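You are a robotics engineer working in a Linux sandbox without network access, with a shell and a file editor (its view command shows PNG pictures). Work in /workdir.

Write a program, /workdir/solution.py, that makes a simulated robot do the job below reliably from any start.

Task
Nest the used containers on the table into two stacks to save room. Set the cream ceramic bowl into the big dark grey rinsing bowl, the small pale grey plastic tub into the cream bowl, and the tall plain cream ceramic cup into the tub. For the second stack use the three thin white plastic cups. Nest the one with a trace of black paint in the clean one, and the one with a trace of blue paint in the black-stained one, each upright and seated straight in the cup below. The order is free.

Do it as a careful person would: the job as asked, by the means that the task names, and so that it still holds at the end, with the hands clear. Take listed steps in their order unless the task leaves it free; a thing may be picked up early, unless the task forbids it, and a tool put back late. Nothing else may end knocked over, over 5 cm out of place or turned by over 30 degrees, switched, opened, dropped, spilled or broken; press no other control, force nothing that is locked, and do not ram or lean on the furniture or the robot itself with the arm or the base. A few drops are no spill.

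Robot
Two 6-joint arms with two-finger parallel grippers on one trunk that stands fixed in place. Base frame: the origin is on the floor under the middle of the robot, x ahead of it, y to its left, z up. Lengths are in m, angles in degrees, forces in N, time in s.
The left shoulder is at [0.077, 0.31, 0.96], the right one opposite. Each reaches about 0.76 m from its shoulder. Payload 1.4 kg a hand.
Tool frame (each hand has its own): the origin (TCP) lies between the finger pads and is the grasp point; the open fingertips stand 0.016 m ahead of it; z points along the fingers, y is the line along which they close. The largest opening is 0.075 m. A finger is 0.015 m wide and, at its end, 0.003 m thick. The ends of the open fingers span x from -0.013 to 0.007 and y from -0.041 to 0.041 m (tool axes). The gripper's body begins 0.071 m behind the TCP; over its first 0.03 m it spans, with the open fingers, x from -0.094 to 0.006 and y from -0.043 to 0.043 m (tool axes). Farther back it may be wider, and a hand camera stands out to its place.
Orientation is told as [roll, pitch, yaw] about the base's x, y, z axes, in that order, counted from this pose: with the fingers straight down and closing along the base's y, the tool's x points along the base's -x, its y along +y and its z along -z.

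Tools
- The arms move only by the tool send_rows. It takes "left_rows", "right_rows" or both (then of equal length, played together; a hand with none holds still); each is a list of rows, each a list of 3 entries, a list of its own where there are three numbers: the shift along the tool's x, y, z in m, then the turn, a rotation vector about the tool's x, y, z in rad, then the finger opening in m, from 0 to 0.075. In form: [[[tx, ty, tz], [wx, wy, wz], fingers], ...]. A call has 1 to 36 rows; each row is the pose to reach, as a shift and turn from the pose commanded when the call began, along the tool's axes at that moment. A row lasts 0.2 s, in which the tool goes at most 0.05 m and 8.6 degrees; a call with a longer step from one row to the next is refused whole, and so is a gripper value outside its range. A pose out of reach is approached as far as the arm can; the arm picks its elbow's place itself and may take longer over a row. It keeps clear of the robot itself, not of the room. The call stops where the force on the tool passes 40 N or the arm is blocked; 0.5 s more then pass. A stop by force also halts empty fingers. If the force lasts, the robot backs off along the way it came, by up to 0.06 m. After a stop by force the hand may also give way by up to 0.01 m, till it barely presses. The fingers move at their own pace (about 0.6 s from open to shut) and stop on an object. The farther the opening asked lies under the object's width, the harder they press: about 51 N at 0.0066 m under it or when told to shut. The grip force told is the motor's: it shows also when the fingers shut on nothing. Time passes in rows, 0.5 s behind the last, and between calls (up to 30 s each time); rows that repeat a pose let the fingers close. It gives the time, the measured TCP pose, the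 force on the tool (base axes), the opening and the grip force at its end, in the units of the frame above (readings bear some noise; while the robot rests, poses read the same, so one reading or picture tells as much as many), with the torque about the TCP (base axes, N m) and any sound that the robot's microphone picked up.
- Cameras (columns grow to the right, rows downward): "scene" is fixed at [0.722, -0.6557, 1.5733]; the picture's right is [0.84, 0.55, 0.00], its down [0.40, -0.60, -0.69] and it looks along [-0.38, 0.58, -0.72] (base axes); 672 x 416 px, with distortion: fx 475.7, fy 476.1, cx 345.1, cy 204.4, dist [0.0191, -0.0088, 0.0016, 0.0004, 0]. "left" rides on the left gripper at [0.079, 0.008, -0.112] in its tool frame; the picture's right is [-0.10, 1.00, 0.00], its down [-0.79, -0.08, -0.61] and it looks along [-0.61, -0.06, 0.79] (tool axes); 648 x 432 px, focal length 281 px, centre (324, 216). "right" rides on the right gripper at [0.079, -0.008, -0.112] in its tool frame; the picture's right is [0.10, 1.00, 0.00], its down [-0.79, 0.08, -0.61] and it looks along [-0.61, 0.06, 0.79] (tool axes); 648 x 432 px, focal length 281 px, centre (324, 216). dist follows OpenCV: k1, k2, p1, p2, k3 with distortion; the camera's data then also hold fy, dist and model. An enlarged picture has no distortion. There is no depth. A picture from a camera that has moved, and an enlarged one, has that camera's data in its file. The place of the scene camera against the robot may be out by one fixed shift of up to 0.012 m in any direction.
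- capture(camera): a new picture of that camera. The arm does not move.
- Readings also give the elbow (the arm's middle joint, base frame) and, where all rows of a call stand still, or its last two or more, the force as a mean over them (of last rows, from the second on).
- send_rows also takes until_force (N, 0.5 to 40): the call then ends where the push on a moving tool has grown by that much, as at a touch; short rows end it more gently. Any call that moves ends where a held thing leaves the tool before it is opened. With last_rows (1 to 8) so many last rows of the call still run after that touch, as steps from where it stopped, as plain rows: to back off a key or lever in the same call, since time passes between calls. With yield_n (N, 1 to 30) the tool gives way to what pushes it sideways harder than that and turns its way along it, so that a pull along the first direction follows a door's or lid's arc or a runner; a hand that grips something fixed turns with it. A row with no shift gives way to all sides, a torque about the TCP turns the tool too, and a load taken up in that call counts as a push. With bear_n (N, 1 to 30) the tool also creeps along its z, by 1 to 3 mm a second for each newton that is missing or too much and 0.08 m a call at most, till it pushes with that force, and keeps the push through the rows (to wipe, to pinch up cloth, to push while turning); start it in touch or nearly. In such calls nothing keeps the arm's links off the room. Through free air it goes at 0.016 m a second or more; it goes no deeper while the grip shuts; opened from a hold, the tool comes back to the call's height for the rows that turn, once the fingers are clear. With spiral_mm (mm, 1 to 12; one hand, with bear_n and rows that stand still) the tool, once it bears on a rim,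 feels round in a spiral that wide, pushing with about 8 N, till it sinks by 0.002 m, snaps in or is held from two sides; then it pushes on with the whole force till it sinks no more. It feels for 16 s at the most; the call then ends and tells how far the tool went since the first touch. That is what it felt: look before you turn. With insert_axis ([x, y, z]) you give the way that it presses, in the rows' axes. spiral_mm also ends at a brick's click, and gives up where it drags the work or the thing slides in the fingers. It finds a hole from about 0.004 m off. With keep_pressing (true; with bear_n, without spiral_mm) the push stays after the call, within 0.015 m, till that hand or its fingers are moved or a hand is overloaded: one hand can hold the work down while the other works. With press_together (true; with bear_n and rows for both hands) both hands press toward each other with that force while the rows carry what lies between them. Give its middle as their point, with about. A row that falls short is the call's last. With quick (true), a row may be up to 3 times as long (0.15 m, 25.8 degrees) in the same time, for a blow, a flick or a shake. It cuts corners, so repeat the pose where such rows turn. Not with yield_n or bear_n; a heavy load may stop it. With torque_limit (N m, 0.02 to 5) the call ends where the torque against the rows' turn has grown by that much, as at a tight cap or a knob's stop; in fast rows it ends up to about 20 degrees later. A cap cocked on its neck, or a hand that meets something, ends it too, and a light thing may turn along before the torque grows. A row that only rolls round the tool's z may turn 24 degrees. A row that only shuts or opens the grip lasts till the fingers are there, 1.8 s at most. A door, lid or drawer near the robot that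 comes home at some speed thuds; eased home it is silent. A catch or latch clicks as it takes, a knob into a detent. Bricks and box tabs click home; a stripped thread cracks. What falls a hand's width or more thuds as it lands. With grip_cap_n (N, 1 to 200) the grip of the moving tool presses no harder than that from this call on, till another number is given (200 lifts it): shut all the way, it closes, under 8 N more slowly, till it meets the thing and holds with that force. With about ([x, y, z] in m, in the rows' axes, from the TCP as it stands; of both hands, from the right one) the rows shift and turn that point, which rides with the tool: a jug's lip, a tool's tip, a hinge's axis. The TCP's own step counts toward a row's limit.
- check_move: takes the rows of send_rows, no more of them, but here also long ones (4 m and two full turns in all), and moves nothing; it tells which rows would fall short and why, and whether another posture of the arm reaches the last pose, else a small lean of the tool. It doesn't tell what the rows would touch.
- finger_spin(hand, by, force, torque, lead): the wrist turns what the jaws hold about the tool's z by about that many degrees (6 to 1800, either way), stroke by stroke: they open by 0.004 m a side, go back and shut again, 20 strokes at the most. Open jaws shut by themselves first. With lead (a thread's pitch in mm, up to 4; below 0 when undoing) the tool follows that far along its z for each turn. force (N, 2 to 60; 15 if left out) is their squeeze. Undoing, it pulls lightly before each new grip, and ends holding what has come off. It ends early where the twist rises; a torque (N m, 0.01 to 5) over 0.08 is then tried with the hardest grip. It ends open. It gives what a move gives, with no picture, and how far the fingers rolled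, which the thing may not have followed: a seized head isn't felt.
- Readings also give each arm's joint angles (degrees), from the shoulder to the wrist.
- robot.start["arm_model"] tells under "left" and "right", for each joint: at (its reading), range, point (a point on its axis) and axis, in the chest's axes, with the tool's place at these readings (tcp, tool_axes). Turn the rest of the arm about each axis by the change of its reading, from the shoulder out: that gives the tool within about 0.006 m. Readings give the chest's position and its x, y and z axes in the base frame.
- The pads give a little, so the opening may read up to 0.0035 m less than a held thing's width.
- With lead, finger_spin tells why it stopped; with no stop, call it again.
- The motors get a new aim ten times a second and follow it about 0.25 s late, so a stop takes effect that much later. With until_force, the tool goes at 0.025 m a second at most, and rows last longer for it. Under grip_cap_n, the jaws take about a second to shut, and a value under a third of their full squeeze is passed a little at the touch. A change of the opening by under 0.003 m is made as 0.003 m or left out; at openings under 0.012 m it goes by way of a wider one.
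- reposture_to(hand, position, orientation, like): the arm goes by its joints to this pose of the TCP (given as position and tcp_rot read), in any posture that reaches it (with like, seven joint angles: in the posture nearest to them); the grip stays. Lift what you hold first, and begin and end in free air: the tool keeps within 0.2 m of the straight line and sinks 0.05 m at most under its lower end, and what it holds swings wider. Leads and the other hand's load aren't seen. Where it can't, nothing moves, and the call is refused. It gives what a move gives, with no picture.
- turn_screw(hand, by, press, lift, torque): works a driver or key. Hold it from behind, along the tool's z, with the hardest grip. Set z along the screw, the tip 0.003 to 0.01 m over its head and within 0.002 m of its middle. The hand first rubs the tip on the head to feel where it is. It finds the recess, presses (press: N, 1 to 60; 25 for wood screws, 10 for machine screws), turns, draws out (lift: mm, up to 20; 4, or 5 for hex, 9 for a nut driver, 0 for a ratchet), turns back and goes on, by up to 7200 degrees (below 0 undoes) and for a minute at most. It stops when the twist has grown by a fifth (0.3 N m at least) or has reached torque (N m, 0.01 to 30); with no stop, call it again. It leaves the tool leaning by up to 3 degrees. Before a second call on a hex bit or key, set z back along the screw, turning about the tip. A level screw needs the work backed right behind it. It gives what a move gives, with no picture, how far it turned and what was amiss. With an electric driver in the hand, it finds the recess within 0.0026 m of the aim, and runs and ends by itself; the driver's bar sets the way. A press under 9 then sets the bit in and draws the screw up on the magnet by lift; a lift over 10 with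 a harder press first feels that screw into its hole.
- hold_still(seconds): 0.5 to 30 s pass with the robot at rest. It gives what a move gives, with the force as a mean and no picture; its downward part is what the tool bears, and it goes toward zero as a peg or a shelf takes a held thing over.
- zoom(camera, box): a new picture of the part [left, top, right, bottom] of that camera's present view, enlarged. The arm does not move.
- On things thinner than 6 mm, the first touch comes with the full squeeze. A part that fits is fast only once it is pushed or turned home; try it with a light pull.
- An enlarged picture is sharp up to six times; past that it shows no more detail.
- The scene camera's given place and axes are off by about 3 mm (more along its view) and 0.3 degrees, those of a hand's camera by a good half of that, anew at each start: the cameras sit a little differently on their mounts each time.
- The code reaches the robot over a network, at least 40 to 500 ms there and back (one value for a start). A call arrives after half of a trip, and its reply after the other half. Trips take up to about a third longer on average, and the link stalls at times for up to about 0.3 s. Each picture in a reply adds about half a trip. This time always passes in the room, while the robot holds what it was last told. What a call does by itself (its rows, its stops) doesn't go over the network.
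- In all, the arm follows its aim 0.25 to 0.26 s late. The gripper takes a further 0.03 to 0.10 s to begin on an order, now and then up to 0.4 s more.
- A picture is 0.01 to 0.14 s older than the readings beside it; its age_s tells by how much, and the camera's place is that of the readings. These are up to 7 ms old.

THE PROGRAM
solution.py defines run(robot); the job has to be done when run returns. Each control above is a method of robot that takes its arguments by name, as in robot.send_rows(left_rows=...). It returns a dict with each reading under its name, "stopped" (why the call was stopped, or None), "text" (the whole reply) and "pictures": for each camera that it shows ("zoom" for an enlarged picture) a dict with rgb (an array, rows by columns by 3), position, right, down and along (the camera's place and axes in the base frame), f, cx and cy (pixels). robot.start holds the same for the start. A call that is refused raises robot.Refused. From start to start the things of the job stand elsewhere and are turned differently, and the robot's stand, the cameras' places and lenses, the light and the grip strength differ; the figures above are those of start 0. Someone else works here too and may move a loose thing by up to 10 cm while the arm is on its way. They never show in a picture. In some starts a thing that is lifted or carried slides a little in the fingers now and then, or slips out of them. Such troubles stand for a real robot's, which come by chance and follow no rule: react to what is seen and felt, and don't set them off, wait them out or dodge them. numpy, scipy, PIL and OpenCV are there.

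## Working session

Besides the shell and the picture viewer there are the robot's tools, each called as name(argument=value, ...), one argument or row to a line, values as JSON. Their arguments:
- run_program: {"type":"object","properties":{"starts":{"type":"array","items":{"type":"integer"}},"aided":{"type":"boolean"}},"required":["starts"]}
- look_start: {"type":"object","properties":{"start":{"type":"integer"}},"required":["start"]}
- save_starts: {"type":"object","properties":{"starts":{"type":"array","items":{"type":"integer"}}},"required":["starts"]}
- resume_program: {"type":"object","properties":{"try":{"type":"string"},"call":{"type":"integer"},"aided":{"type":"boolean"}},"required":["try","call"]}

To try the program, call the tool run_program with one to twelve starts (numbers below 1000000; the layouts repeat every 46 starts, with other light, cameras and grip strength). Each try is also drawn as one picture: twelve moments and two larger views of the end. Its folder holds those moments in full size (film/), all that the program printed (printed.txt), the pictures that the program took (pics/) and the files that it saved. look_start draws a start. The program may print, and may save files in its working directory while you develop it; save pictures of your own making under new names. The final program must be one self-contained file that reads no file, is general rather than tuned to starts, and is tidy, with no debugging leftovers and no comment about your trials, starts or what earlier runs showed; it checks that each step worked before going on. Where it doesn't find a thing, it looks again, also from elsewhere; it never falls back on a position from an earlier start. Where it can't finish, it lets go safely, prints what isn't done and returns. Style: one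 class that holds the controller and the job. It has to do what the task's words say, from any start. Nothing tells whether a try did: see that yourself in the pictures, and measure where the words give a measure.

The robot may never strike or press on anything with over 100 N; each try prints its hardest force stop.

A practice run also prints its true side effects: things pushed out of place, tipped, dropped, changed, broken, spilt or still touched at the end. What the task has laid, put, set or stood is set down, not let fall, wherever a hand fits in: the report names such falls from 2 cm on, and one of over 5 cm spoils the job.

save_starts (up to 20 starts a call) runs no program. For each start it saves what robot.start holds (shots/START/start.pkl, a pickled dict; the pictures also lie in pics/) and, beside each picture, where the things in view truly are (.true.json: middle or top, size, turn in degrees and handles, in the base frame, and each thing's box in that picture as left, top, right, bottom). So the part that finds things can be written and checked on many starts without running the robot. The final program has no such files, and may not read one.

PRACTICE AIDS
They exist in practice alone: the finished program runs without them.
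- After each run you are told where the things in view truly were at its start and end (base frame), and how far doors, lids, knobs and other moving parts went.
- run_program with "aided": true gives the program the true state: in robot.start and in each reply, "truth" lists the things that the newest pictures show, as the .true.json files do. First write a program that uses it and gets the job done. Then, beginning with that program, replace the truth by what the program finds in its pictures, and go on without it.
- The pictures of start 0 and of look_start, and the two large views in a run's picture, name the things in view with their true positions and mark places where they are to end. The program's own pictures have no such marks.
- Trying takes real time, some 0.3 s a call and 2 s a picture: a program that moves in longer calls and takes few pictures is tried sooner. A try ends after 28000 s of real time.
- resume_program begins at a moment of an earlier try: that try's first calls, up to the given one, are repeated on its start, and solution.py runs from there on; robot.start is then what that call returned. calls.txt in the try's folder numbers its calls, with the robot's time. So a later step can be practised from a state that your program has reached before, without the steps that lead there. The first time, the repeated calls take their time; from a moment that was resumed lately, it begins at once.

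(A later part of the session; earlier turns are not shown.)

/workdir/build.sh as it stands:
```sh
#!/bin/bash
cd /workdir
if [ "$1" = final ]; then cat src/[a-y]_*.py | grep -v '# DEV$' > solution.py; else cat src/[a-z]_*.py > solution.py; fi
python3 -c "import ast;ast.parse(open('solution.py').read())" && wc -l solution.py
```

run_program(
  starts=[209,214],
  aided=true,
)

```text
start 209: the program ran to its end; ended at 56 s after 42 calls; force stops 0; side effects: none; picture: runs/045_start209/film.png
truly, at the start (base frame, m): blank bowl middle [0.409, 0.37, 0.778], turned -109.0 degrees; grey rinsing bowl middle [0.463, 0.114, 0.782], turned -10.0 degrees; shard tub middle [0.58, 0.3, 0.78], turned -90.0 degrees; blank cup middle [0.7, -0.072, 0.795], turned 115.0 degrees; black paint cup middle [0.337, -0.239, 0.778], turned -6.0 degrees; mixing cup middle [0.463, -0.056, 0.778], turned 32.0 degrees; blue paint cup middle [0.52, -0.291, 0.778], turned 9.0 degrees; kitchen scale tare button middle [0.668, 0.269, 0.769], slid to -0.0 (shut 0.0, open 0.002)
truly, at the end (base frame, m): blank bowl middle [0.409, 0.37, 0.778], turned -109.0 degrees; grey rinsing bowl middle [0.463, 0.114, 0.782], turned -10.0 degrees; shard tub middle [0.58, 0.3, 0.78], turned -90.0 degrees; blank cup middle [0.7, -0.072, 0.795], turned 115.0 degrees; black paint cup middle [0.337, -0.239, 0.778], turned -6.0 degrees; mixing cup middle [0.463, -0.056, 0.778], turned 32.0 degrees; blue paint cup middle [0.52, -0.291, 0.778], turned 9.0 degrees; blank tile middle [0.45, -0.55, 0.754], turned -90.0 degrees; blank tile middle [0.45, -0.68, 0.754], turned -90.0 degrees
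truly, parts that move: kitchen scale tare button slides from 0 (shut) to 2 (open) mm: -0 at the start, -0 to -0 on the way, -0 at the end; lilac turntable turns from 0 (shut) to 360 (open) degrees: -0 at the start, -0 to -0 on the way, -0 at the end
scene [[0.64, 0.0, 0.0], [0.0, 0.63, 0.0]]
  regain c33 ['cup'] [ 526. -290.  776.] lean 0 truth [0, 0, 0] 0
NAMED clean cup OK [0.92, 0.0, 0.0] reach 0.48
NAMED black cup OK [0.02, 0.46, 0.0] reach 0.29
NAMED blue cup OK [0.4, 0.0, 0.42] reach 0.47
END [] truth []
END t55 calls 42 cpu 17 MB 223

start 214: the program ran to its end; ended at 89 s after 60 calls; force stops 0; side effects: none; picture: runs/045_start214/film.png
truly, at the start (base frame, m): blank bowl middle [0.347, 0.098, 0.778], turned 144.0 degrees; grey rinsing bowl middle [0.539, 0.021, 0.782], turned -135.0 degrees; shard tub middle [0.481, 0.198, 0.78], turned -45.0 degrees; blank cup middle [0.764, 0.129, 0.795], turned 153.0 degrees; black paint cup middle [0.658, -0.255, 0.778], turned 129.0 degrees; mixing cup middle [0.632, -0.12, 0.778], turned -136.0 degrees; blue paint cup middle [0.79, -0.165, 0.778], turned -134.0 degrees; kitchen scale tare button middle [0.565, 0.238, 0.769], slid to -0.0 (shut 0.0, open 0.002); rubber stamp middle [0.346, 0.46, 0.789], turned -45.0 degrees; kitchen scale middle [0.58, 0.339, 0.759], turned -41.0 degrees; wooden stirring stick middle [0.629, 0.219, 0.754], turned 45.0 degrees
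truly, at the end (base frame, m): blank bowl middle [0.347, 0.098, 0.778], turned 144.0 degrees; grey rinsing bowl middle [0.539, 0.021, 0.782], turned -135.0 degrees; shard tub middle [0.481, 0.198, 0.78], turned -45.0 degrees; blank cup middle [0.764, 0.129, 0.795], turned 153.0 degrees; black paint cup middle [0.658, -0.255, 0.778], turned 129.0 degrees; mixing cup middle [0.632, -0.12, 0.778], turned -136.0 degrees; blue paint cup middle [0.79, -0.165, 0.778], turned -134.0 degrees; rubber stamp middle [0.346, 0.46, 0.789], turned -45.0 degrees; order ticket middle [0.431, 0.544, 0.751], its own corners [[0.356, 0.528, 0.75], [0.423, 0.468, 0.75], [0.507, 0.561, 0.75], [0.44, 0.621, 0.75]], 100% lying open
truly, parts that move: kitchen scale tare button slides from 0 (shut) to 2 (open) mm: -0 at the start, -0 to -0 on the way, -0 at the end; lilac turntable turns from 0 (shut) to 360 (open) degrees: -0 at the start, -0 to -0 on the way, -0 at the end
scene [[0.53, 0.0, 0.0], [0.0, 0.6, 0.0]]
  regain c49 ['cup'] [ 801. -161.  774.] lean 0 truth [0, 0, 0] 0
NAMED clean cup OK [0.84, 0.0, 0.0] reach 0.60
NAMED black cup OK [0.07, 0.63, 0.0] reach 0.61
NAMED blue cup OK [0.0, 0.0, 0.49] reach 0.75
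END [] truth []
END t89 calls 60 cpu 22 MB 239
```

```bash
cd /workdir && ./build.sh
```

```text
1996 solution.py
```

run_program(
  starts=[77,209,211,214,215,216,218],
  aided=true,
)

```text
start 77: the program ran to its end; ended at 412 s after 276 calls; force stops 0; side effects: none; picture: runs/046_start77/film.png
truly, at the start (base frame, m): blank bowl middle [0.279, 0.136, 0.778], turned -120.0 degrees; grey rinsing bowl middle [0.494, -0.07, 0.782], turned -57.0 degrees; shard tub middle [0.481, 0.198, 0.78], turned -45.0 degrees; blank cup middle [0.727, 0.162, 0.795], turned 5.0 degrees; black paint cup middle [0.794, -0.269, 0.778], turned 102.0 degrees; mixing cup middle [0.663, -0.004, 0.778], turned 38.0 degrees; blue paint cup middle [0.743, -0.104, 0.778], turned 164.0 degrees; kitchen scale tare button middle [0.565, 0.239, 0.769], slid to -0.0 (shut 0.0, open 0.002); rubber stamp middle [0.346, 0.46, 0.789], turned -45.0 degrees; kitchen scale middle [0.58, 0.34, 0.759], turned -41.0 degrees; wooden stirring stick middle [0.629, 0.219, 0.754], turned 45.0 degrees
truly, at the end (base frame, m): blank bowl middle [0.496, -0.071, 0.789], turned -127.0 degrees; grey rinsing bowl middle [0.494, -0.071, 0.782], turned -57.0 degrees; shard tub middle [0.496, -0.072, 0.806], turned -90.0 degrees; blank cup middle [0.496, -0.072, 0.825], turned -23.0 degrees; black paint cup middle [0.665, -0.002, 0.809], turned 111.0 degrees; mixing cup middle [0.665, -0.002, 0.778], turned 39.0 degrees; blue paint cup middle [0.665, -0.002, 0.841], turned 162.0 degrees
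truly, parts that move: kitchen scale tare button slides from 0 (shut) to 2 (open) mm: -0 at the start, -0 to -0 on the way, -0 at the end; lilac turntable turns from 0 (shut) to 360 (open) degrees: -0 at the start, -0 to -0 on the way, -0 at the end
END [('mug', 2.6), ('bowl', 0.6), ('tub', 1.9), ('blue', 0.0), ('black', 0.0)] truth [('bowl', 1), ('tub', 3), ('mug', 3), ('blue', 1)]
END t411 calls 276 cpu 61 MB 186

start 209: the program ran to its end; ended at 348 s after 266 calls; force stops 0; side effects: none; picture: runs/046_start209/film.png
truly, at the start (base frame, m): blank bowl middle [0.409, 0.37, 0.778], turned -109.0 degrees; grey rinsing bowl middle [0.463, 0.114, 0.782], turned -10.0 degrees; shard tub middle [0.58, 0.3, 0.78], turned -90.0 degrees; blank cup middle [0.7, -0.072, 0.795], turned 115.0 degrees; black paint cup middle [0.337, -0.239, 0.778], turned -6.0 degrees; mixing cup middle [0.463, -0.056, 0.778], turned 32.0 degrees; blue paint cup middle [0.52, -0.291, 0.778], turned 9.0 degrees; kitchen scale tare button middle [0.668, 0.269, 0.769], slid to -0.0 (shut 0.0, open 0.002)
truly, at the end (base frame, m): blank bowl middle [0.464, 0.115, 0.79], turned -174.0 degrees; grey rinsing bowl middle [0.464, 0.115, 0.782], turned -10.0 degrees; shard tub middle [0.467, 0.115, 0.807], turned -115.0 degrees; blank cup middle [0.467, 0.115, 0.826], turned 126.0 degrees; black paint cup middle [0.463, -0.056, 0.81], turned -5.0 degrees; mixing cup middle [0.463, -0.056, 0.778], turned 32.0 degrees; blue paint cup middle [0.463, -0.055, 0.841], turned 38.0 degrees; blank tile middle [0.45, -0.55, 0.754], turned -90.0 degrees; blank tile middle [0.45, -0.68, 0.754], turned -90.0 degrees
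truly, parts that move: kitchen scale tare button slides from 0 (shut) to 2 (open) mm: -0 at the start, -0 to -0 on the way, -0 at the end; lilac turntable turns from 0 (shut) to 360 (open) degrees: -0 at the start, -0 to -0 on the way, -0 at the end
  regain c33 ['cup'] [ 526. -290.  775.] lean 0 truth [0, 0, 0] 0
END [('mug', 1.7), ('black', 0.0), ('bowl', 3.0), ('tub', 0.2), ('blue', 0.0)] truth [('bowl', 3), ('tub', 2), ('mug', 2)]
END t348 calls 266 cpu 53 MB 224

start 211: the program ran to its end; ended at 288 s after 218 calls; force stops 0; side effects: none; picture: runs/046_start211/film.png
truly, at the start (base frame, m): blank bowl middle [0.424, 0.248, 0.778], turned 76.0 degrees; grey rinsing bowl middle [0.437, 0.012, 0.782], turned -179.0 degrees; shard tub middle [0.58, 0.2, 0.78], turned -90.0 degrees; blank cup middle [0.668, -0.003, 0.795], turned 157.0 degrees; black paint cup middle [0.417, -0.319, 0.778], turned -74.0 degrees; mixing cup middle [0.375, -0.168, 0.778], turned 59.0 degrees; blue paint cup middle [0.548, -0.368, 0.778], turned -163.0 degrees
truly, at the end (base frame, m): blank bowl middle [0.438, 0.011, 0.79], turned 37.0 degrees; grey rinsing bowl middle [0.438, 0.011, 0.782], turned -179.0 degrees; shard tub middle [0.44, 0.011, 0.807], turned -116.0 degrees; blank cup middle [0.44, 0.011, 0.826], turned 151.0 degrees; black paint cup middle [0.378, -0.169, 0.809], turned -50.0 degrees; mixing cup middle [0.378, -0.169, 0.778], turned 59.0 degrees; blue paint cup middle [0.378, -0.169, 0.841], turned -129.0 degrees; blank tile middle [0.45, -0.65, 0.754], turned -90.0 degrees
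truly, parts that move: lilac turntable turns from 0 (shut) to 360 (open) degrees: -0 at the start, -0 to -0 on the way, -0 at the end; kitchen scale tare button slides from 0 (shut) to 2 (open) mm: -0 at the start, -0 to -0 on the way, -0 at the end
END [('mug', 1.0), ('bowl', 1.3), ('blue', 0.0), ('tub', 0.8), ('black', 0.0)] truth [('bowl', 1), ('tub', 1), ('mug', 1)]
END t288 calls 218 cpu 44 MB 196

start 214: the program ran to its end; ended at 499 s after 315 calls; force stops 0; side effects: none; picture: runs/046_start214/film.png
truly, at the start (base frame, m): blank bowl middle [0.347, 0.098, 0.778], turned 144.0 degrees; grey rinsing bowl middle [0.539, 0.021, 0.782], turned -135.0 degrees; shard tub middle [0.481, 0.198, 0.78], turned -45.0 degrees; blank cup middle [0.764, 0.129, 0.795], turned 153.0 degrees; black paint cup middle [0.658, -0.255, 0.778], turned 129.0 degrees; mixing cup middle [0.632, -0.12, 0.778], turned -136.0 degrees; blue paint cup middle [0.79, -0.165, 0.778], turned -134.0 degrees; kitchen scale tare button middle [0.565, 0.238, 0.769], slid to -0.0 (shut 0.0, open 0.002); rubber stamp middle [0.346, 0.46, 0.789], turned -45.0 degrees; kitchen scale middle [0.58, 0.339, 0.759], turned -41.0 degrees; wooden stirring stick middle [0.629, 0.219, 0.754], turned 45.0 degrees
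truly, at the end (base frame, m): blank bowl middle [0.544, 0.024, 0.79], turned 84.0 degrees; grey rinsing bowl middle [0.542, 0.022, 0.782], turned -135.0 degrees; shard tub middle [0.543, 0.023, 0.807], turned -60.0 degrees; blank cup middle [0.543, 0.023, 0.826], turned 143.0 degrees; black paint cup middle [0.637, -0.118, 0.809], turned 146.0 degrees; mixing cup middle [0.637, -0.118, 0.778], turned -138.0 degrees; blue paint cup middle [0.638, -0.117, 0.841], turned -101.0 degrees; rubber stamp middle [0.346, 0.46, 0.789], turned -45.0 degrees; order ticket middle [0.431, 0.544, 0.751], its own corners [[0.356, 0.528, 0.75], [0.423, 0.468, 0.75], [0.507, 0.561, 0.75], [0.44, 0.621, 0.75]], 100% lying open
truly, parts that move: kitchen scale tare button slides from 0 (shut) to 2 (open) mm: -0 at the start, -0 to -0 on the way, -0 at the end; lilac turntable turns from 0 (shut) to 360 (open) degrees: -0 at the start, -0 to -0 on the way, -0 at the end
  regain c49 ['cup'] [ 802. -160.  773.] lean 0 truth [0, 0, 0] 0
Setback: the bowl is no longer where it was.
  at c62 t98
  regain c75 ['bowl'] [350. 153. 776.] lean 0 truth [0.348, 0.149, 0.778] 0
END [('black', 0.0), ('mug', 0.7), ('tub', 2.3), ('blue', 0.0), ('bowl', 2.3)] truth [('bowl', 3), ('tub', 1), ('mug', 1), ('black', 1), ('blue', 1)]
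END t497 calls 315 cpu 71 MB 241

start 215: the program ran to its end; ended at 475 s after 292 calls; force stops 0; side effects: none; picture: runs/046_start215/film.png
truly, at the start (base frame, m): blank bowl middle [0.279, 0.136, 0.778], turned -120.0 degrees; grey rinsing bowl middle [0.494, -0.07, 0.782], turned -57.0 degrees; shard tub middle [0.481, 0.198, 0.78], turned -45.0 degrees; blank cup middle [0.727, 0.162, 0.795], turned 5.0 degrees; black paint cup middle [0.794, -0.269, 0.778], turned 102.0 degrees; mixing cup middle [0.663, -0.004, 0.778], turned 38.0 degrees; blue paint cup middle [0.743, -0.104, 0.778], turned 164.0 degrees; rubber stamp middle [0.346, 0.46, 0.789], turned -45.0 degrees; kitchen scale tare button middle [0.565, 0.239, 0.769], slid to -0.0 (shut 0.0, open 0.002); kitchen scale middle [0.58, 0.34, 0.759], turned -41.0 degrees; wooden stirring stick middle [0.629, 0.219, 0.754], turned 45.0 degrees
truly, at the end (base frame, m): blank bowl middle [0.493, -0.068, 0.786], turned -132.0 degrees; grey rinsing bowl middle [0.494, -0.069, 0.782], turned -57.0 degrees; shard tub middle [0.494, -0.069, 0.803], turned -64.0 degrees; blank cup middle [0.494, -0.069, 0.822], turned -11.0 degrees; black paint cup middle [0.665, -0.005, 0.81], turned 99.0 degrees; mixing cup middle [0.665, -0.005, 0.778], turned 39.0 degrees; blue paint cup middle [0.665, -0.005, 0.842], turned 166.0 degrees; rubber stamp middle [0.346, 0.46, 0.789], turned -45.0 degrees; order ticket middle [0.431, 0.545, 0.751], its own corners [[0.356, 0.528, 0.75], [0.423, 0.468, 0.75], [0.506, 0.561, 0.75], [0.439, 0.621, 0.75]], 100% lying open
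truly, parts that move: kitchen scale tare button slides from 0 (shut) to 2 (open) mm: -0 at the start, -0 to -0 on the way, -0 at the end; lilac turntable turns from 0 (shut) to 360 (open) degrees: -0 at the start, -0 to -0 on the way, -0 at the end
Setback: the mug slipped out of the fingers.
  at c229 t378
  regain c237 ['mug'] [730. 207. 798.] lean 0 truth [0.731, 0.21, 0.795] 0
END [('bowl', 0.7), ('blue', 0.0), ('black', 0.0), ('tub', 0.5), ('mug', 1.4)] truth [('bowl', 1), ('tub', 1), ('mug', 1)]
END t473 calls 292 cpu 77 MB 179

start 216: the program ran to its end; ended at 337 s after 232 calls; force stops 0; side effects: none; picture: runs/046_start216/film.png
truly, at the start (base frame, m): blank bowl middle [0.385, 0.208, 0.778], turned 135.0 degrees; grey rinsing bowl middle [0.507, -0.068, 0.782], turned -99.0 degrees; shard tub middle [0.58, 0.15, 0.78], turned -90.0 degrees; blank cup middle [0.697, -0.071, 0.795], turned 32.0 degrees; black paint cup middle [0.41, -0.277, 0.778], turned 46.0 degrees; mixing cup middle [0.514, -0.258, 0.778], turned -159.0 degrees; blue paint cup middle [0.512, -0.432, 0.778], turned 40.0 degrees; kitchen scale tare button middle [0.668, 0.119, 0.769], slid to -0.0 (shut 0.0, open 0.002)
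truly, at the end (base frame, m): blank bowl middle [0.508, -0.067, 0.789], turned 124.0 degrees; grey rinsing bowl middle [0.507, -0.068, 0.782], turned -99.0 degrees; shard tub middle [0.507, -0.068, 0.807], turned -130.0 degrees; blank cup middle [0.507, -0.068, 0.826], turned 18.0 degrees; black paint cup middle [0.516, -0.259, 0.809], turned 46.0 degrees; mixing cup middle [0.516, -0.259, 0.778], turned -159.0 degrees; blue paint cup middle [0.516, -0.258, 0.842], turned 60.0 degrees; blank tile middle [0.45, -0.7, 0.754], turned -90.0 degrees
truly, parts that move: kitchen scale tare button slides from 0 (shut) to 2 (open) mm: -0 at the start, -0 to -0 on the way, -0 at the end; lilac turntable turns from 0 (shut) to 360 (open) degrees: -0 at the start, -0 to -0 on the way, -0 at the end
END [('mug', 1.4), ('bowl', 1.1), ('tub', 1.3), ('blue', 0.0), ('black', 0.0)] truth [('bowl', 1), ('tub', 1), ('mug', 1), ('black', 1), ('blue', 1)]
END t336 calls 232 cpu 47 MB 196

start 218: the program ran to its end; ended at 339 s after 227 calls; force stops 0; side effects: none; picture: runs/046_start218/film.png
truly, at the start (base frame, m): blank bowl middle [0.364, 0.265, 0.778], turned -83.0 degrees; grey rinsing bowl middle [0.432, -0.073, 0.782], turned -12.0 degrees; shard tub middle [0.58, 0.15, 0.78], turned -90.0 degrees; blank cup middle [0.73, -0.24, 0.795], turned -50.0 degrees; black paint cup middle [0.358, -0.274, 0.778], turned 146.0 degrees; mixing cup middle [0.475, -0.281, 0.778], turned -92.0 degrees; blue paint cup middle [0.522, -0.402, 0.778], turned 166.0 degrees
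truly, at the end (base frame, m): blank bowl middle [0.432, -0.076, 0.789], turned -175.0 degrees; grey rinsing bowl middle [0.433, -0.076, 0.782], turned -12.0 degrees; shard tub middle [0.432, -0.076, 0.807], turned -127.0 degrees; blank cup middle [0.432, -0.076, 0.826], turned -33.0 degrees; black paint cup middle [0.476, -0.282, 0.809], turned 138.0 degrees; mixing cup middle [0.477, -0.282, 0.778], turned -93.0 degrees; blue paint cup middle [0.476, -0.282, 0.841], turned -173.0 degrees; blank tile middle [0.45, -0.7, 0.754], turned -90.0 degrees
truly, parts that move: lilac turntable turns from 0 (shut) to 360 (open) degrees: -0 at the start, -0 to -0 on the way, -0 at the end; kitchen scale tare button slides from 0 (shut) to 2 (open) mm: -0 at the start, -0 to -0 on the way, -0 at the end
END [('mug', 0.3), ('bowl', 0.6), ('black', 0.0), ('tub', 0.9), ('blue', 0.0)] truth [('bowl', 1), ('black', 1), ('blue', 1)]
END t338 calls 227 cpu 45 MB 176
```

```bash
cd /workdir && ls && wc -l src/*.py && cat build.sh && awk 'length>120 {print FILENAME": "FNR": "length}' src/*.py
```

```text
__pycache__
aimstat.py
aimstat2.py
body_fit.py
body_fit2.py
body_plot.py
build.sh
burst.py
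burst2.py
chart_test.py
dev.py
diag.py
droop.py
edit.py
exp_drop.py
exp_inject.py
exp_name.py
exp_relay.py
far_host.py
final_v1.py
final_v2.py
final_v3.py
griptest.py
griptest2.py
griptest3.py
inhost_plan.py
joints.py
kin.py
lagfit.py
lagseq.pkl
lagstat.py
layouts.py
lg.sh
lying_plan.py
mont.py
near_plan.py
near_view.py
offline_plan.py
paint.pkl
paint2.py
painttest.py
pics
real_run.sh
roll_view.py
roll_view2.py
route_diag.py
route_test.py
runs
shots
solution.py
spare.py
src
src_bak_0633
src_old
src_v3
start0
synth.py
synth_run.py
synth_stat.py
tools_common.py
tumtest.py
   161 src/a_base.py
   398 src/b_vision.py
   194 src/c_arm.py
   235 src/d_head.py
   348 src/e_see.py
   508 src/f_job.py
   152 src/z_dev.py
  1996 total
#!/bin/bash
cd /workdir
if [ "$1" = final ]; then cat src/[a-y]_*.py | grep -v '# DEV$' > solution.py; else cat src/[a-z]_*.py > solution.py; fi
python3 -c "import ast;ast.parse(open('solution.py').read())" && wc -l solution.py
src/e_see.py: 264: 193
src/f_job.py: 369: 203
src/z_dev.py: 42: 161
src/z_dev.py: 55: 126
src/z_dev.py: 60: 220
src/z_dev.py: 74: 144
src/z_dev.py: 78: 151
src/z_dev.py: 88: 165
src/z_dev.py: 98: 139
src/z_dev.py: 105: 256
src/z_dev.py: 108: 201
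src/z_dev.py: 109: 140
src/z_dev.py: 112: 212
src/z_dev.py: 115: 209
src/z_dev.py: 122: 121
src/z_dev.py: 128: 269
src/z_dev.py: 138: 191
src/z_dev.py: 149: 196
src/z_dev.py: 150: 148
src/z_dev.py: 151: 123
```

```bash
cd /workdir && cat src/a_base.py src/b_vision.py
```

```text
"""Nest the containers on the table into two stacks.

Every container is a known shape of revolution.  Its outline is fitted to the edges in the pictures: the
scene camera gives a map of the table, the hand cameras tie each arm to that map and show how a thing
sits in the fingers.  A container is carried by a pinch on its wall, just under the rim.
"""
from collections import Counter
from itertools import product

import cv2
import numpy as np
from scipy.linalg import block_diag
from scipy.ndimage import binary_opening, binary_propagation, distance_transform_edt, maximum_filter
from scipy.spatial.transform import Rotation

TABLE = 0.75
UP = np.array([0.0, 0.0, 1.0])
TOOL_DOWN = np.diag([-1.0, 1.0, -1.0])
HANDS = ("left", "right")
WORK_AREA = ((0.12, 0.98), (-0.8, 0.8))


class Record:
    """Named values; two records are equal only if they are the same one."""

    def __init__(self, **values):
        self.__dict__.update(values)

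    def but(self, **changes):
        """A copy in which some values are changed."""
        return Record(**{**vars(self), **changes})


def shape(profile, inner, oval=1.0, pinch=0.0, seat=0.0, hub=0.0):
    """A container's shape, told in mm.

    profile is the outside as (radius, height) from the rim to the foot, inner the radius inside the rim,
    pinch how far the fingers reach down the wall, and seat how far the foot stands above that of its host.
    hub is the height, on its axis, of the point on which a guest has to be centred to stand upright.
    """
    wall = np.array(profile) / 1000.0
    height = wall[0, 1]
    wall[:, 1] -= height
    return Record(wall=wall, radius=wall[0, 0], height=height, inner=inner / 1000.0, oval=oval,
                  pinch=pinch / 1000.0, seat=seat / 1000.0, hub=hub / 1000.0)


SHAPES = {
    "basin": shape([(107.8, 63), (93.5, 60), (70, 0)], 91.5, oval=0.785),
    "bowl": shape([(70, 55), (68, 44), (63.5, 31), (55.5, 19), (45, 10), (33, 4), (28, 0)], 67.2,
                  pinch=24, seat=12, hub=70),
    "tub": shape([(49.8, 59.5), (43.4, 2), (41.6, 0)], 48.2, pinch=22, seat=15, hub=20),
    "mug": shape([(42, 88.5), (40.3, 14), (38.8, 6), (35, 0)], 36.7, pinch=22, seat=4),
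    "cup": shape([(33.9, 54.7), (27.5, 1), (26.5, 0)], 32.7, pinch=18, seat=31, hub=40),
}


# ---------------------------------------------------------------------------------------------- geometry

def unit(v):
    return v / np.maximum(np.linalg.norm(v, axis=-1, keepdims=True), 1e-12)


def turn(vector):
    return Rotation.from_rotvec(np.reshape(vector, (-1, 3))).as_matrix().reshape(np.shape(vector) + (3,))


def turn_of(matrix):
    return Rotation.from_matrix(matrix.reshape(-1, 3, 3)).as_rotvec().reshape(matrix.shape[:-1])


def frame(position, axes=np.eye(3)):
    position = np.asarray(position, float)
    out = np.zeros(np.broadcast_shapes(position.shape[:-1], axes.shape[:-2]) + (4, 4))
    out[..., :3, :3], out[..., :3, 3], out[..., 3, 3] = axes, position, 1.0
    return out


def inverse(pose):
    return np.linalg.inv(pose)


def apply(pose, points):
    """Points after one rigid move, or after each of many."""
    shift = pose[:3, 3] if pose.ndim == 2 else pose[..., None, :3, 3]
    return points @ np.swapaxes(pose[..., :3, :3], -1, -2) + shift


def motion(twist, pivot):
    """The rigid move that turns by twist[3:] about the pivot and then shifts by twist[:3]."""
    axes = turn(twist[..., 3:])
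    return frame(pivot + twist[..., :3] - axes @ pivot, axes)


def nudged(pose, twist):
    """A pose turned on the spot and shifted, both in the base's axes."""
    return frame(pose[..., :3, 3] + twist[..., :3], turn(twist[..., 3:]) @ pose[..., :3, :3])


def shifted(pose, shift):
    return frame(pose[..., :3, 3] + shift, pose[..., :3, :3])


def twist_between(start, end):
    """The twist by which start is nudged into end."""
    return np.concatenate([end[..., :3, 3] - start[..., :3, 3],
                           turn_of(end[..., :3, :3] @ np.swapaxes(start[..., :3, :3], -1, -2))], -1)


def box_points(x, y, z):
    return np.stack(np.meshgrid(x, y, z), -1).reshape(-1, 3)


def lean_of(pose):
    """Degrees by which a container's axis is off the vertical."""
    return np.degrees(np.arccos(np.clip(pose[2, 2], -1, 1)))


def is_fallen(thing):
    return lean_of(thing.pose) > 12


def body(kind, pose):
    """A container; the pose has its origin in the middle of the rim and its z along the axis."""
    return Record(kind=kind, shape=SHAPES[kind], pose=pose, name=kind, host=None, marks=np.zeros(3))


def apart(one, other):
    return np.linalg.norm(one.pose[:2, 3] - other.pose[:2, 3])


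def ring(form, radius, z, count=72):
    angle = np.linspace(0, 2 * np.pi, count, endpoint=False)
    return np.stack([radius * np.cos(angle), radius * form.oval * np.sin(angle), np.full(count, z)], -1)


def radial(thing, points):
    """Distance from the axis (an oval is made round) and height over the rim of points."""
    local = apply(inverse(thing.pose), points)
    return np.hypot(local[..., 0], local[..., 1] / thing.shape.oval), local[..., 2]


def wall_radius(form, z):
    return np.interp(z, form.wall[::-1, 1], form.wall[::-1, 0])


def skin(form):
    """Points all over the outside of a container."""
    return np.concatenate([ring(form, wall_radius(form, z), z, 20) for z in np.linspace(0, -form.height, 5)])


def lowest_of(thing):
    return apply(thing.pose, skin(thing.shape))[:, 2].min()


def foot_of(thing):
    return apply(thing.pose, -UP * thing.shape.height)


def moved(things, move):
    return [body(thing.kind, move @ thing.pose) for thing in things]


# ------------------------------------------------------------------------------------------------ vision

BINS = 12
FEWEST_MARKS = 14
CELL = 0.005
CHART = np.stack(np.meshgrid(*(np.arange(*span, CELL) for span in WORK_AREA), TABLE - 0.002), -1)[:, :, 0]


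def make_view(picture):
    """A picture with its camera, made ready for looking for edges."""
    rgb = picture["rgb"]
    axes, _, back = np.linalg.svd(np.column_stack([picture[k] for k in ("right", "down", "along")]))
    smooth = cv2.GaussianBlur(rgb.astype(np.float32), (0, 0), 0.9)
    gx = cv2.Sobel(smooth, cv2.CV_32F, 1, 0, scale=1 / 8)
    gy = cv2.Sobel(smooth, cv2.CV_32F, 0, 1, scale=1 / 8)
    grain = float(np.percentile(np.sqrt((gx ** 2 + gy ** 2).mean(2)), 35))
    return Record(smooth=smooth, gx=gx, gy=gy, faint=max(0.6, 2.0 * grain),
                  pose=frame(picture["position"], axes @ back), dist=picture.get("dist"),
                  focal=np.array([picture["f"], picture.get("fy", picture["f"])]),
                  centre=np.array([picture["cx"], picture["cy"]]) - 0.5,
                  size=np.array(rgb.shape[1::-1]), clear=np.ones(rgb.shape[:2], np.uint8), fields={})


def project(view, points):
    local = (points - view.pose[:3, 3]) @ view.pose[:3, :3]
    xy = local[..., :2] / np.maximum(local[..., 2:], 1e-3)
    if view.dist is not None:
        k1, k2, p1, p2, k3 = view.dist
        x, y = xy[..., 0], xy[..., 1]
        r2 = np.minimum(x * x + y * y, 1.5)
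        gain = 1 + r2 * (k1 + r2 * (k2 + r2 * k3))
        xy = np.stack([x * gain + 2 * p1 * x * y + p2 * (r2 + 2 * x * x),
                       y * gain + p1 * (r2 + 2 * y * y) + 2 * p2 * x * y], -1)
    return xy * view.focal + view.centre


def in_sight(view, pixels):
    """Which pixels lie in the picture and aren't covered by the robot."""
    at = np.rint(np.clip(pixels, -1, view.size)).astype(int)
    inside = np.all((at >= 2) & (at < view.size - 2), -1)
    at = np.clip(at, 0, view.size - 1)
    return inside & (view.clear[at[..., 1], at[..., 0]] > 0)


def sample(image, pixels):
    flat = pixels.reshape(len(pixels), -1, 2).astype(np.float32)
    values = cv2.remap(image, flat, None, cv2.INTER_LINEAR, borderMode=cv2.BORDER_REPLICATE)
    return values.reshape(pixels.shape[:-1] + image.shape[2:])


def hidden_by(thing, eye, points):
    """Which points lie behind the wall or the floor of a container."""
    form = thing.shape
    to_local = inverse(thing.pose)
    start, ends = apply(to_local, eye), apply(to_local, points)
    rays = ends - start
    rise = np.where(np.abs(rays[:, 2]) < 1e-6, 1e-6, rays[:, 2])
    share = np.sort(np.clip((np.array([0.0, -form.height])[:, None] - start[2]) / rise, 0, 1), 0)
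    steps = share[0] + np.linspace(0, 1, 14)[:, None] * (share[1] - share[0])
    way = start + steps[..., None] * rays
    off = np.hypot(way[..., 0], way[..., 1] / form.oval) - wall_radius(form, way[..., 2])
    through_wall = (off.min(0) < 0.001) & (off.max(0) > form.inner - form.radius - 0.001)
    through_floor = (off.min(0) < 0) & (np.minimum(start[2], ends[:, 2]) < -form.height)
    return (share[1] > share[0]) & (through_wall | through_floor)


def outline(thing, eye, others=(), count=64):
    """Points and tangents of the edges that a container shows to an eye."""
    form = thing.shape
    local_eye = apply(inverse(thing.pose), eye)
    rim = ring(form, form.radius, 0.0, count)
    points, tangents = [], []

    def add_ring(circle, keep):
        points.append(circle[keep])
        tangents.append((np.roll(circle, -1, 0) - np.roll(circle, 1, 0))[keep])

    from_above = local_eye[2] > 0.08 * np.linalg.norm(local_eye)
    everywhere = np.ones(count, bool)
    if from_above:
        add_ring(ring(form, form.inner, 0.0, count), everywhere)
    if form.oval < 1:
        add_ring(rim, everywhere)
    else:
        mesh = np.concatenate([ring(form, r, z, count) for r, z in form.wall])
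        ahead = unit(mesh.mean(0) - local_eye)
        across = np.linalg.svd(ahead[None])[2][1:]
        rays = mesh - local_eye
        flat = (rays @ across.T) / np.maximum(rays @ ahead, 1e-3)[:, None]
        hull = cv2.convexHull(flat.astype(np.float32) * 1000, returnPoints=False).ravel()
        add_ring(rim, everywhere if from_above else np.isin(np.arange(count), hull))
        after = np.roll(hull, -1)
        length = np.linalg.norm(flat[after] - flat[hull], axis=1)
        spacing = length.sum() / (1.3 * count)
        length[(hull < count) & (after < count)] = 0
        run = np.cumsum(length)
        marks = np.arange(spacing / 2, run[-1], spacing)
        edge = np.searchsorted(run, marks)
        chord = mesh[after[edge]] - mesh[hull[edge]]
        points.append(mesh[after[edge]] - chord * ((run[edge] - marks) / length[edge])[:, None])
        tangents.append(chord)
    points = apply(thing.pose, np.concatenate(points))
    tangents = unit(np.concatenate(tangents)) @ thing.pose[:3, :3].T
    keep = np.ones(len(points), bool)
    for other in others:
        if other is not thing:
            keep &= ~hidden_by(other, eye, points)
    return points[keep], tangents[keep]


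def edge_field(view, spread):
    """For each direction, how clear (0 to 255) an edge that runs that way lies within some pixels of each pixel."""
    if spread not in view.fields:
        xx, xy, yy = ((a * b).mean(2) for a, b in ((view.gx, view.gx), (view.gx, view.gy), (view.gy, view.gy)))
        energy = xx + yy + 1e-9
        strength = energy / (energy + view.faint ** 2) * view.clear
        kernel = cv2.getStructuringElement(cv2.MORPH_ELLIPSE, (2 * spread + 1, 2 * spread + 1))
        layers = []
        for angle in np.arange(BINS) * np.pi / BINS:
            c, s = np.float32(np.cos(angle)), np.float32(np.sin(angle))
            share = (xx * s * s - 2 * xy * s * c + yy * c * c) / energy
            layers.append(cv2.dilate(cv2.convertScaleAbs(strength * share ** 6, alpha=255), kernel))
        view.fields[spread] = np.array(layers)
    return view.fields[spread]


def sweep(view, points, tangents, moves, spread):
    """How well the picture shows these edges after each of the rigid moves."""
    field = edge_field(view, spread)
    scores = []
    for part in np.array_split(moves, 1 + len(moves) * len(points) // 100000):
        pixels = project(view, apply(part, points))
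        heading = project(view, apply(part, points + 0.001 * tangents)) - pixels
        way = np.rint(np.arctan2(heading[..., 1], heading[..., 0]) * BINS / np.pi).astype(int) % BINS
        seen = in_sight(view, pixels)
        x, y = np.moveaxis(np.rint(np.clip(pixels, 0, view.size - 1)).astype(int), -1, 0)
        total = ((field[way, y, x] - 0.6 * field[way - BINS // 2, y, x]) * seen).sum(1) / 255
        scores.append(total / np.maximum(seen.sum(1), 0.7 * len(points)))
    return np.concatenate(scores)


def edges_in_sight(view, things, others, count=64):
    parts = [outline(thing, view.pose[:3, 3], list(others) + list(things), count) for thing in things]
    points, tangents = (np.concatenate(column) for column in zip(*parts))
    seen = in_sight(view, project(view, points))
    return points[seen], tangents[seen]


def edge_marks(view, things, others, reach):
    """For each outline point in sight: its pixel normal and the edge strength along that normal."""
    points, tangents = edges_in_sight(view, things, others)
    if len(points) < FEWEST_MARKS:
        return None
    pixels = project(view, points)
    along = unit(project(view, points + 0.0005 * tangents) - pixels)
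    normal = along[:, ::-1] * [1, -1]
    offsets = np.arange(-reach, reach + 0.01, 0.5)
    line = pixels[:, None] + offsets[:, None] * normal[:, None]
    patch = line[:, :, None] + np.array([-2.0, 0.0, 2.0])[:, None] * along[:, None, None]
    gx, gy = sample(view.gx, patch).mean(2), sample(view.gy, patch).mean(2)
    across = ((gx * normal[:, :1, None] + gy * normal[:, 1:, None]) ** 2).mean(2)
    askew = ((gx * along[:, :1, None] + gy * along[:, 1:, None]) ** 2).mean(2)
    peak = np.ones_like(across, bool)
    peak[:, 1:-1] = (across[:, 1:-1] >= across[:, :-2]) & (across[:, 1:-1] > across[:, 2:])
    peak[:, [0, -1]] = False
    strength = across / (across + 6 * askew + view.faint ** 2) * peak * in_sight(view, line)
    return Record(points=points, pixels=pixels, normal=normal, offsets=offsets, strength=strength)


def doubt_of(shift, degrees):
    """Covariance of a twist, from the spreads along and about the base's axes."""
    return np.diag(np.concatenate([np.ones(3) * shift, np.ones(3) * np.radians(degrees)]) ** 2)


def fit(view, things, others, doubt, pivot, twist, widths):
    """Move containers as one rigid group till their outlines lie on the picture's edges.

    Gives the move, its twist about the pivot with a covariance, and the support: the share of the
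    outline in sight that lies on an edge.
    """
    prior = np.linalg.inv(doubt)
    for width in widths:
        move = motion(twist, pivot)
        marks = edge_marks(view, moved(things, move), others, np.ceil(2.5 * width))
        if marks is None:
            return Record(move=np.eye(4), twist=np.zeros(6), doubt=doubt, support=0.0, count=0)
        lever = marks.points - pivot - twist[:3]
        nudges = [np.broadcast_to(e, lever.shape) for e in np.eye(3)] + [np.cross(e, lever) for e in np.eye(3)]
        slope = np.stack([((project(view, marks.points + 1e-4 * n) - marks.pixels) * marks.normal).sum(1) / 1e-4
                          for n in nudges], 1)
        step = np.zeros(6)
        for _ in range(6):
            near = marks.strength * np.exp(-0.5 * ((marks.offsets - (slope @ step)[:, None]) / width) ** 2)
            total = near.sum(1)
            aim = (near * marks.offsets).sum(1) / (total + 1e-9)
            weight = total / (total + 0.3) / (3 * width ** 2)
            normal = (slope.T * weight) @ slope + prior
            step = np.linalg.solve(normal, slope.T @ (weight * aim) - prior @ twist)
        twist = twist + step
    hit = near.max(1)
    return Record(move=motion(twist, pivot), twist=twist, doubt=np.linalg.inv(normal), support=hit.mean(),
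                  count=len(hit))


def locate(view, things, others, doubt, pivot=None):
    """Like fit, but first searches all over the range that the doubt allows."""
    pivot = things[0].pose[:3, 3] if pivot is None else pivot
    others = [other for other in others if other not in things]
    points, tangents = edges_in_sight(view, things, others, 40 if len(things) < 3 else 24)
    starts, fine = [np.zeros(6)], max(1.0, view.focal[0] / 2000)
    if len(points) >= FEWEST_MARKS / 2:
        dice = np.random.default_rng(0)
        root = np.linalg.cholesky(doubt)
        draws = dice.standard_normal((1500, 6))
        strays = project(view, apply(motion(draws[:50] @ root.T, pivot), points)) - project(view, points)
        blur, scale = np.median(np.linalg.norm(strays, axis=-1)), 1.0
        while scale == 1.0 or blur * scale > 3:
            moves = motion(draws @ root.T, pivot)
            scores = sweep(view, points, tangents, moves, int(np.clip(blur * scale / 4, 1, 12)))
            best = draws[np.argsort(0.004 * (draws ** 2).sum(1) - scores)[:30]]
            scale *= 0.45
            draws = np.concatenate([best, np.repeat(best, 30, 0) + scale * dice.standard_normal((900, 6))])
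        starts = best[[0, 4, 12]] @ root.T
    fits = [fit(view, things, others, doubt, pivot, start, fine * np.array([3, 2, 1.5, 1, 1])) for start in starts]
    return max(fits, key=lambda f: f.support - 0.002 * f.twist @ np.linalg.solve(doubt, f.twist))


def standing(kind):
    return body(kind, frame(UP * (TABLE + SHAPES[kind].height)))


def stood_up(pose, form, eye):
    """A pose that was seen from an eye, slid along the line of sight till it stands upright on the table."""
    share = (TABLE + form.height - eye[2]) / (pose[2, 3] - eye[2])
    return frame(eye + share * (pose[:3, 3] - eye), turn(UP * np.arctan2(pose[1, 0], pose[0, 0])))


def candidates(view, stack, count, area, known):
    """The likeliest level moves that bring a stack to where the view shows one like it, the best first."""
    top = stack[-1]
    form, pivot = top.shape, top.pose[:3, 3]
    oval = form.oval < 1
    step = 0.007 if oval else 0.0035
    xs, ys = (np.arange(low, high, step) for low, high in area)
    grid = box_points(xs, ys, [pivot[2]])
    pixels = project(view, grid)
    seen = np.all((pixels > 0) & (pixels < view.size), 1)
    for other in known:
        seen &= radial(other, grid)[0] > other.shape.radius
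    if not seen.any():
        return []
    distance = np.median(np.linalg.norm(grid[seen] - view.pose[:3, 3], axis=1))
    spread = int(np.clip(round(0.6 * step * view.focal[0] / distance), 1, 8))
    circles = [apply(top.pose, ring(form, r, 0.0, 48)[k::2]) for k, r in enumerate((form.radius, form.inner))]
    tangents = unit(np.concatenate([np.roll(c, -1, 0) - np.roll(c, 1, 0) for c in circles]))
    yaws = np.radians(np.arange(0, 180, 15)) if oval else [0.0]
    twists = np.array([np.c_[grid - pivot, np.tile(UP * yaw, (len(grid), 1))] for yaw in yaws])
    scores = np.zeros((len(yaws), len(grid)))
    for row, twist in zip(scores, twists):
        row[seen] = sweep(view, np.concatenate(circles), tangents, motion(twist[seen], pivot), spread)
    chart = scores.max(0).reshape(len(ys), len(xs))
    peaks = np.flatnonzero((chart == maximum_filter(chart, 7)) & (chart > 0.15))
    found = []
    for k in peaks[np.argsort(-chart.ravel()[peaks])][:3 * count]:
        move = motion(twists[scores[:, k].argmax(), k], pivot)
        result = fit(view, moved(stack, move), known, doubt_of([0.01, 0.01, 0.005], [0.3, 0.3, 15]), grid[k],
                     np.zeros(6), (1.5 * spread, spread, 1, 1))
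        guess = Record(stack=stack, move=result.move @ move, support=result.support, place=grid[k] + result.twist[:3])
        if result.count and all(np.linalg.norm((guess.place - other.place)[:2]) > 0.008 for other in found):
            found.append(guess)
    return sorted(found, key=lambda guess: -guess.support)[:count]


def unexplained(view, known):
    """The view without the edges that known containers account for."""
    clear = view.clear.copy()
    for thing in known:
        for x, y in project(view, edges_in_sight(view, [thing], known, 256)[0]):
            cv2.circle(clear, (round(x), round(y)), 2, 0, -1)
    return view.but(clear=clear, fields={})


def attitudes(kind, place):
    """A container at a place, in all the ways in which it may lean or lie, on the table or on something."""
    for lean, raised in product(np.radians([0, 15, 30, 45, 65, 88]), (0.0, 0.03, 0.06)):
        for yaw in np.linspace(0, 2 * np.pi, 1 + int(18 * np.sin(lean)), endpoint=False):
            thing = body(kind, frame([*place[:2], 0.0], turn(yaw * UP) @ turn([0.0, lean, 0.0])))
            yield body(kind, shifted(thing.pose, (TABLE + raised - lowest_of(thing)) * UP))


def could_rest(thing, known):
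    """Whether a container is neither in the table, nor high in the air, nor in the wall of another one."""
    middle = (thing.pose[:3, 3] + foot_of(thing)) / 2
    points = middle + 0.75 * (apply(thing.pose, skin(thing.shape)) - middle)
    return -0.012 < lowest_of(thing) - TABLE < 0.08 and not any(hidden_by(k, middle, points).any() for k in known)


def tumbled(view, kind, place, known):
    """The ways in which a view may show a container that has fallen near a place, the likeliest first."""
    rest, eye = unexplained(view, known), view.pose[:3, 3]
    shifts = box_points(*[np.arange(-0.15, 0.15, 0.007)] * 2, [0.0])
    spread = int(np.clip(round(0.004 * view.focal[0] / np.linalg.norm(place - eye)), 1, 8))
    guesses, found = [], []
    for thing in attitudes(kind, place):
        scores = sweep(rest, *outline(thing, eye, count=20), frame(shifts), spread)
        guesses.append((scores.max(), shifted(thing.pose, shifts[scores.argmax()])))
    for _, pose in sorted(guesses, key=lambda guess: -guess[0])[:40]:
        result = fit(rest, [body(kind, pose)], known, doubt_of(0.015, 10), pose[:3, 3], np.zeros(6),
                     (1.5 * spread, spread, spread, 2, 1.5, 1, 1))
        thing = body(kind, result.move @ pose)
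        if result.count > 50 and result.support > 0.45 and has_its_colour(view, thing, known):
            found.append((result.support, thing))
    return [thing for _, thing in sorted(found, key=lambda find: -find[0])]


def colours_at(view, points, blockers):
    """The picture's colours at those of the points that are in sight."""
    keep = in_sight(view, project(view, points))
    for blocker in blockers:
        keep &= ~hidden_by(blocker, view.pose[:3, 3], points)
    return sample(view.smooth, project(view, points[keep])[None])[0] + 1.0 if keep.any() else np.zeros((0, 3))


def wall_colours(view, thing, others):
    """Colours of a container's wall a little under the rim: of the inside, or else of the outside."""
    form = thing.shape
    for gap in (form.inner - form.radius - 0.002, 0.002):
        points = np.concatenate([ring(form, wall_radius(form, z) + gap, z, 48) for z in (-0.008, -0.014, -0.02)])
        colours = colours_at(view, apply(thing.pose, points), [thing, *others])
        if len(colours) >= 10:
            break
    return colours


def has_its_colour(view, thing, others):
    """Whether a container is as plain, as bright and as warm in tone against the table as its kind is."""
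    form = thing.shape
    around = np.concatenate([ring(form, form.radius + gap, TABLE, 48) for gap in (0.02, 0.035, 0.05, 0.08, 0.11)])
    table = colours_at(view, around + thing.pose[:3, 3] * [1, 1, 0], [thing, *others])
    wall = wall_colours(view, thing, others)
    if len(table) < 10 or len(wall) < 10:
        return False
    red, green, blue = np.median(wall, 0) / np.median(table, 0)
    warmth, mottle = np.log(red / blue), np.log(wall[:, 0] / wall[:, 2]).std()
    if thing.kind == "basin":
        return green < 0.6
    return mottle < 0.06 and green > 0.5 and (warmth > 0.05 if thing.kind in ("bowl", "mug") else abs(warmth) < 0.08)


def table_chart(view, things):
    """For each point of the chart: how far it lies from the table's edge, and from what else is on the table."""
    pixels = project(view, CHART)
    feet = np.any([np.linalg.norm((CHART - foot_of(t))[..., :2], axis=-1) < t.shape.wall[-1, 0] * t.shape.oval
                   for t in things], 0)
    hidden = np.any([hidden_by(thing, view.pose[:3, 3], CHART.reshape(-1, 3)) for thing in things], 0)
    off = distance_transform_edt(~(feet | hidden.reshape(feet.shape))) * CELL
    unseen = off < 0.012
    seen = in_sight(view, pixels) & ~unseen
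    colours = sample(view.smooth, pixels) + 1.0
    shade = colours / np.median(colours[seen & (off < 0.1)], 0)
    # Sharp detail tells of a thing; next to a container a good deal of it is only that one's shadow.
    detail = np.abs(view.smooth / cv2.GaussianBlur(view.smooth + 1e-3, (0, 0), 1.5) - 1).mean(2)
    detail = sample(maximum_filter(detail, 3), pixels) / np.interp(off, [0.012, 0.05], [7, 1])
    plain = seen & (detail < max(0.008, 2.5 * np.median(detail[seen & (off < 0.1)]))) & (np.ptp(shade, axis=-1) < 0.12)
    bare, lit = (binary_propagation(unseen, mask=unseen | plain & (shade[..., 1] > least)) for least in (0.4, 0.8))
    corners = cv2.convexHull(np.argwhere(lit & plain | feet)[:, ::-1].astype(np.int32))
    table = cv2.fillConvexPoly(np.zeros(bare.shape, np.uint8), corners, 1) > 0
    clutter = binary_opening(table & ~bare, np.ones((3, 3)))
    return np.stack([distance_transform_edt(np.pad(part, 1))[1:-1, 1:-1] for part in (table, ~clutter)]) * CELL


def read_chart(chart, points):
    cells = np.rint((points[..., :2] - CHART[0, 0, :2]) / CELL).astype(int)
    return chart[:, np.clip(cells[..., 1], 0, len(CHART) - 1), np.clip(cells[..., 0], 0, CHART.shape[1] - 1)]


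def floor_marks(view, cup, others):
    """The shares of a cup's floor that a view shows as plain, as black and as blue."""
    form = cup.shape
    floor = np.concatenate([ring(form, r, 0.004 - form.height, int(2000 * r)) for r in np.arange(0.004, 0.023, 0.003)])
    seen, wall = colours_at(view, apply(cup.pose, floor), [cup, *others]), wall_colours(view, cup, others)
    if len(wall) < 8:
        return np.zeros(3)
    red, green, blue = (seen / np.median(wall, 0)).T
    is_blue = (blue > 1.4 * red) & (blue > 0.25)
    return np.sum([(green > 0.6) & (blue < 1.15 * red), (green < 0.4) & ~is_blue, is_blue], 1) / len(floor)


def paint_of(cup):
    """What lies in a cup, by all views so far.  Wet paint may glare like a plain floor, so stains count first."""
    plain, black, blue = cup.marks
    if cup.name != cup.kind:
        return cup.name.split()[0]
    if max(black, blue) > 0.1:
        return "black" if black > blue else "blue"
    return "clean" if plain > 0.4 and black + blue < 0.03 else None
```

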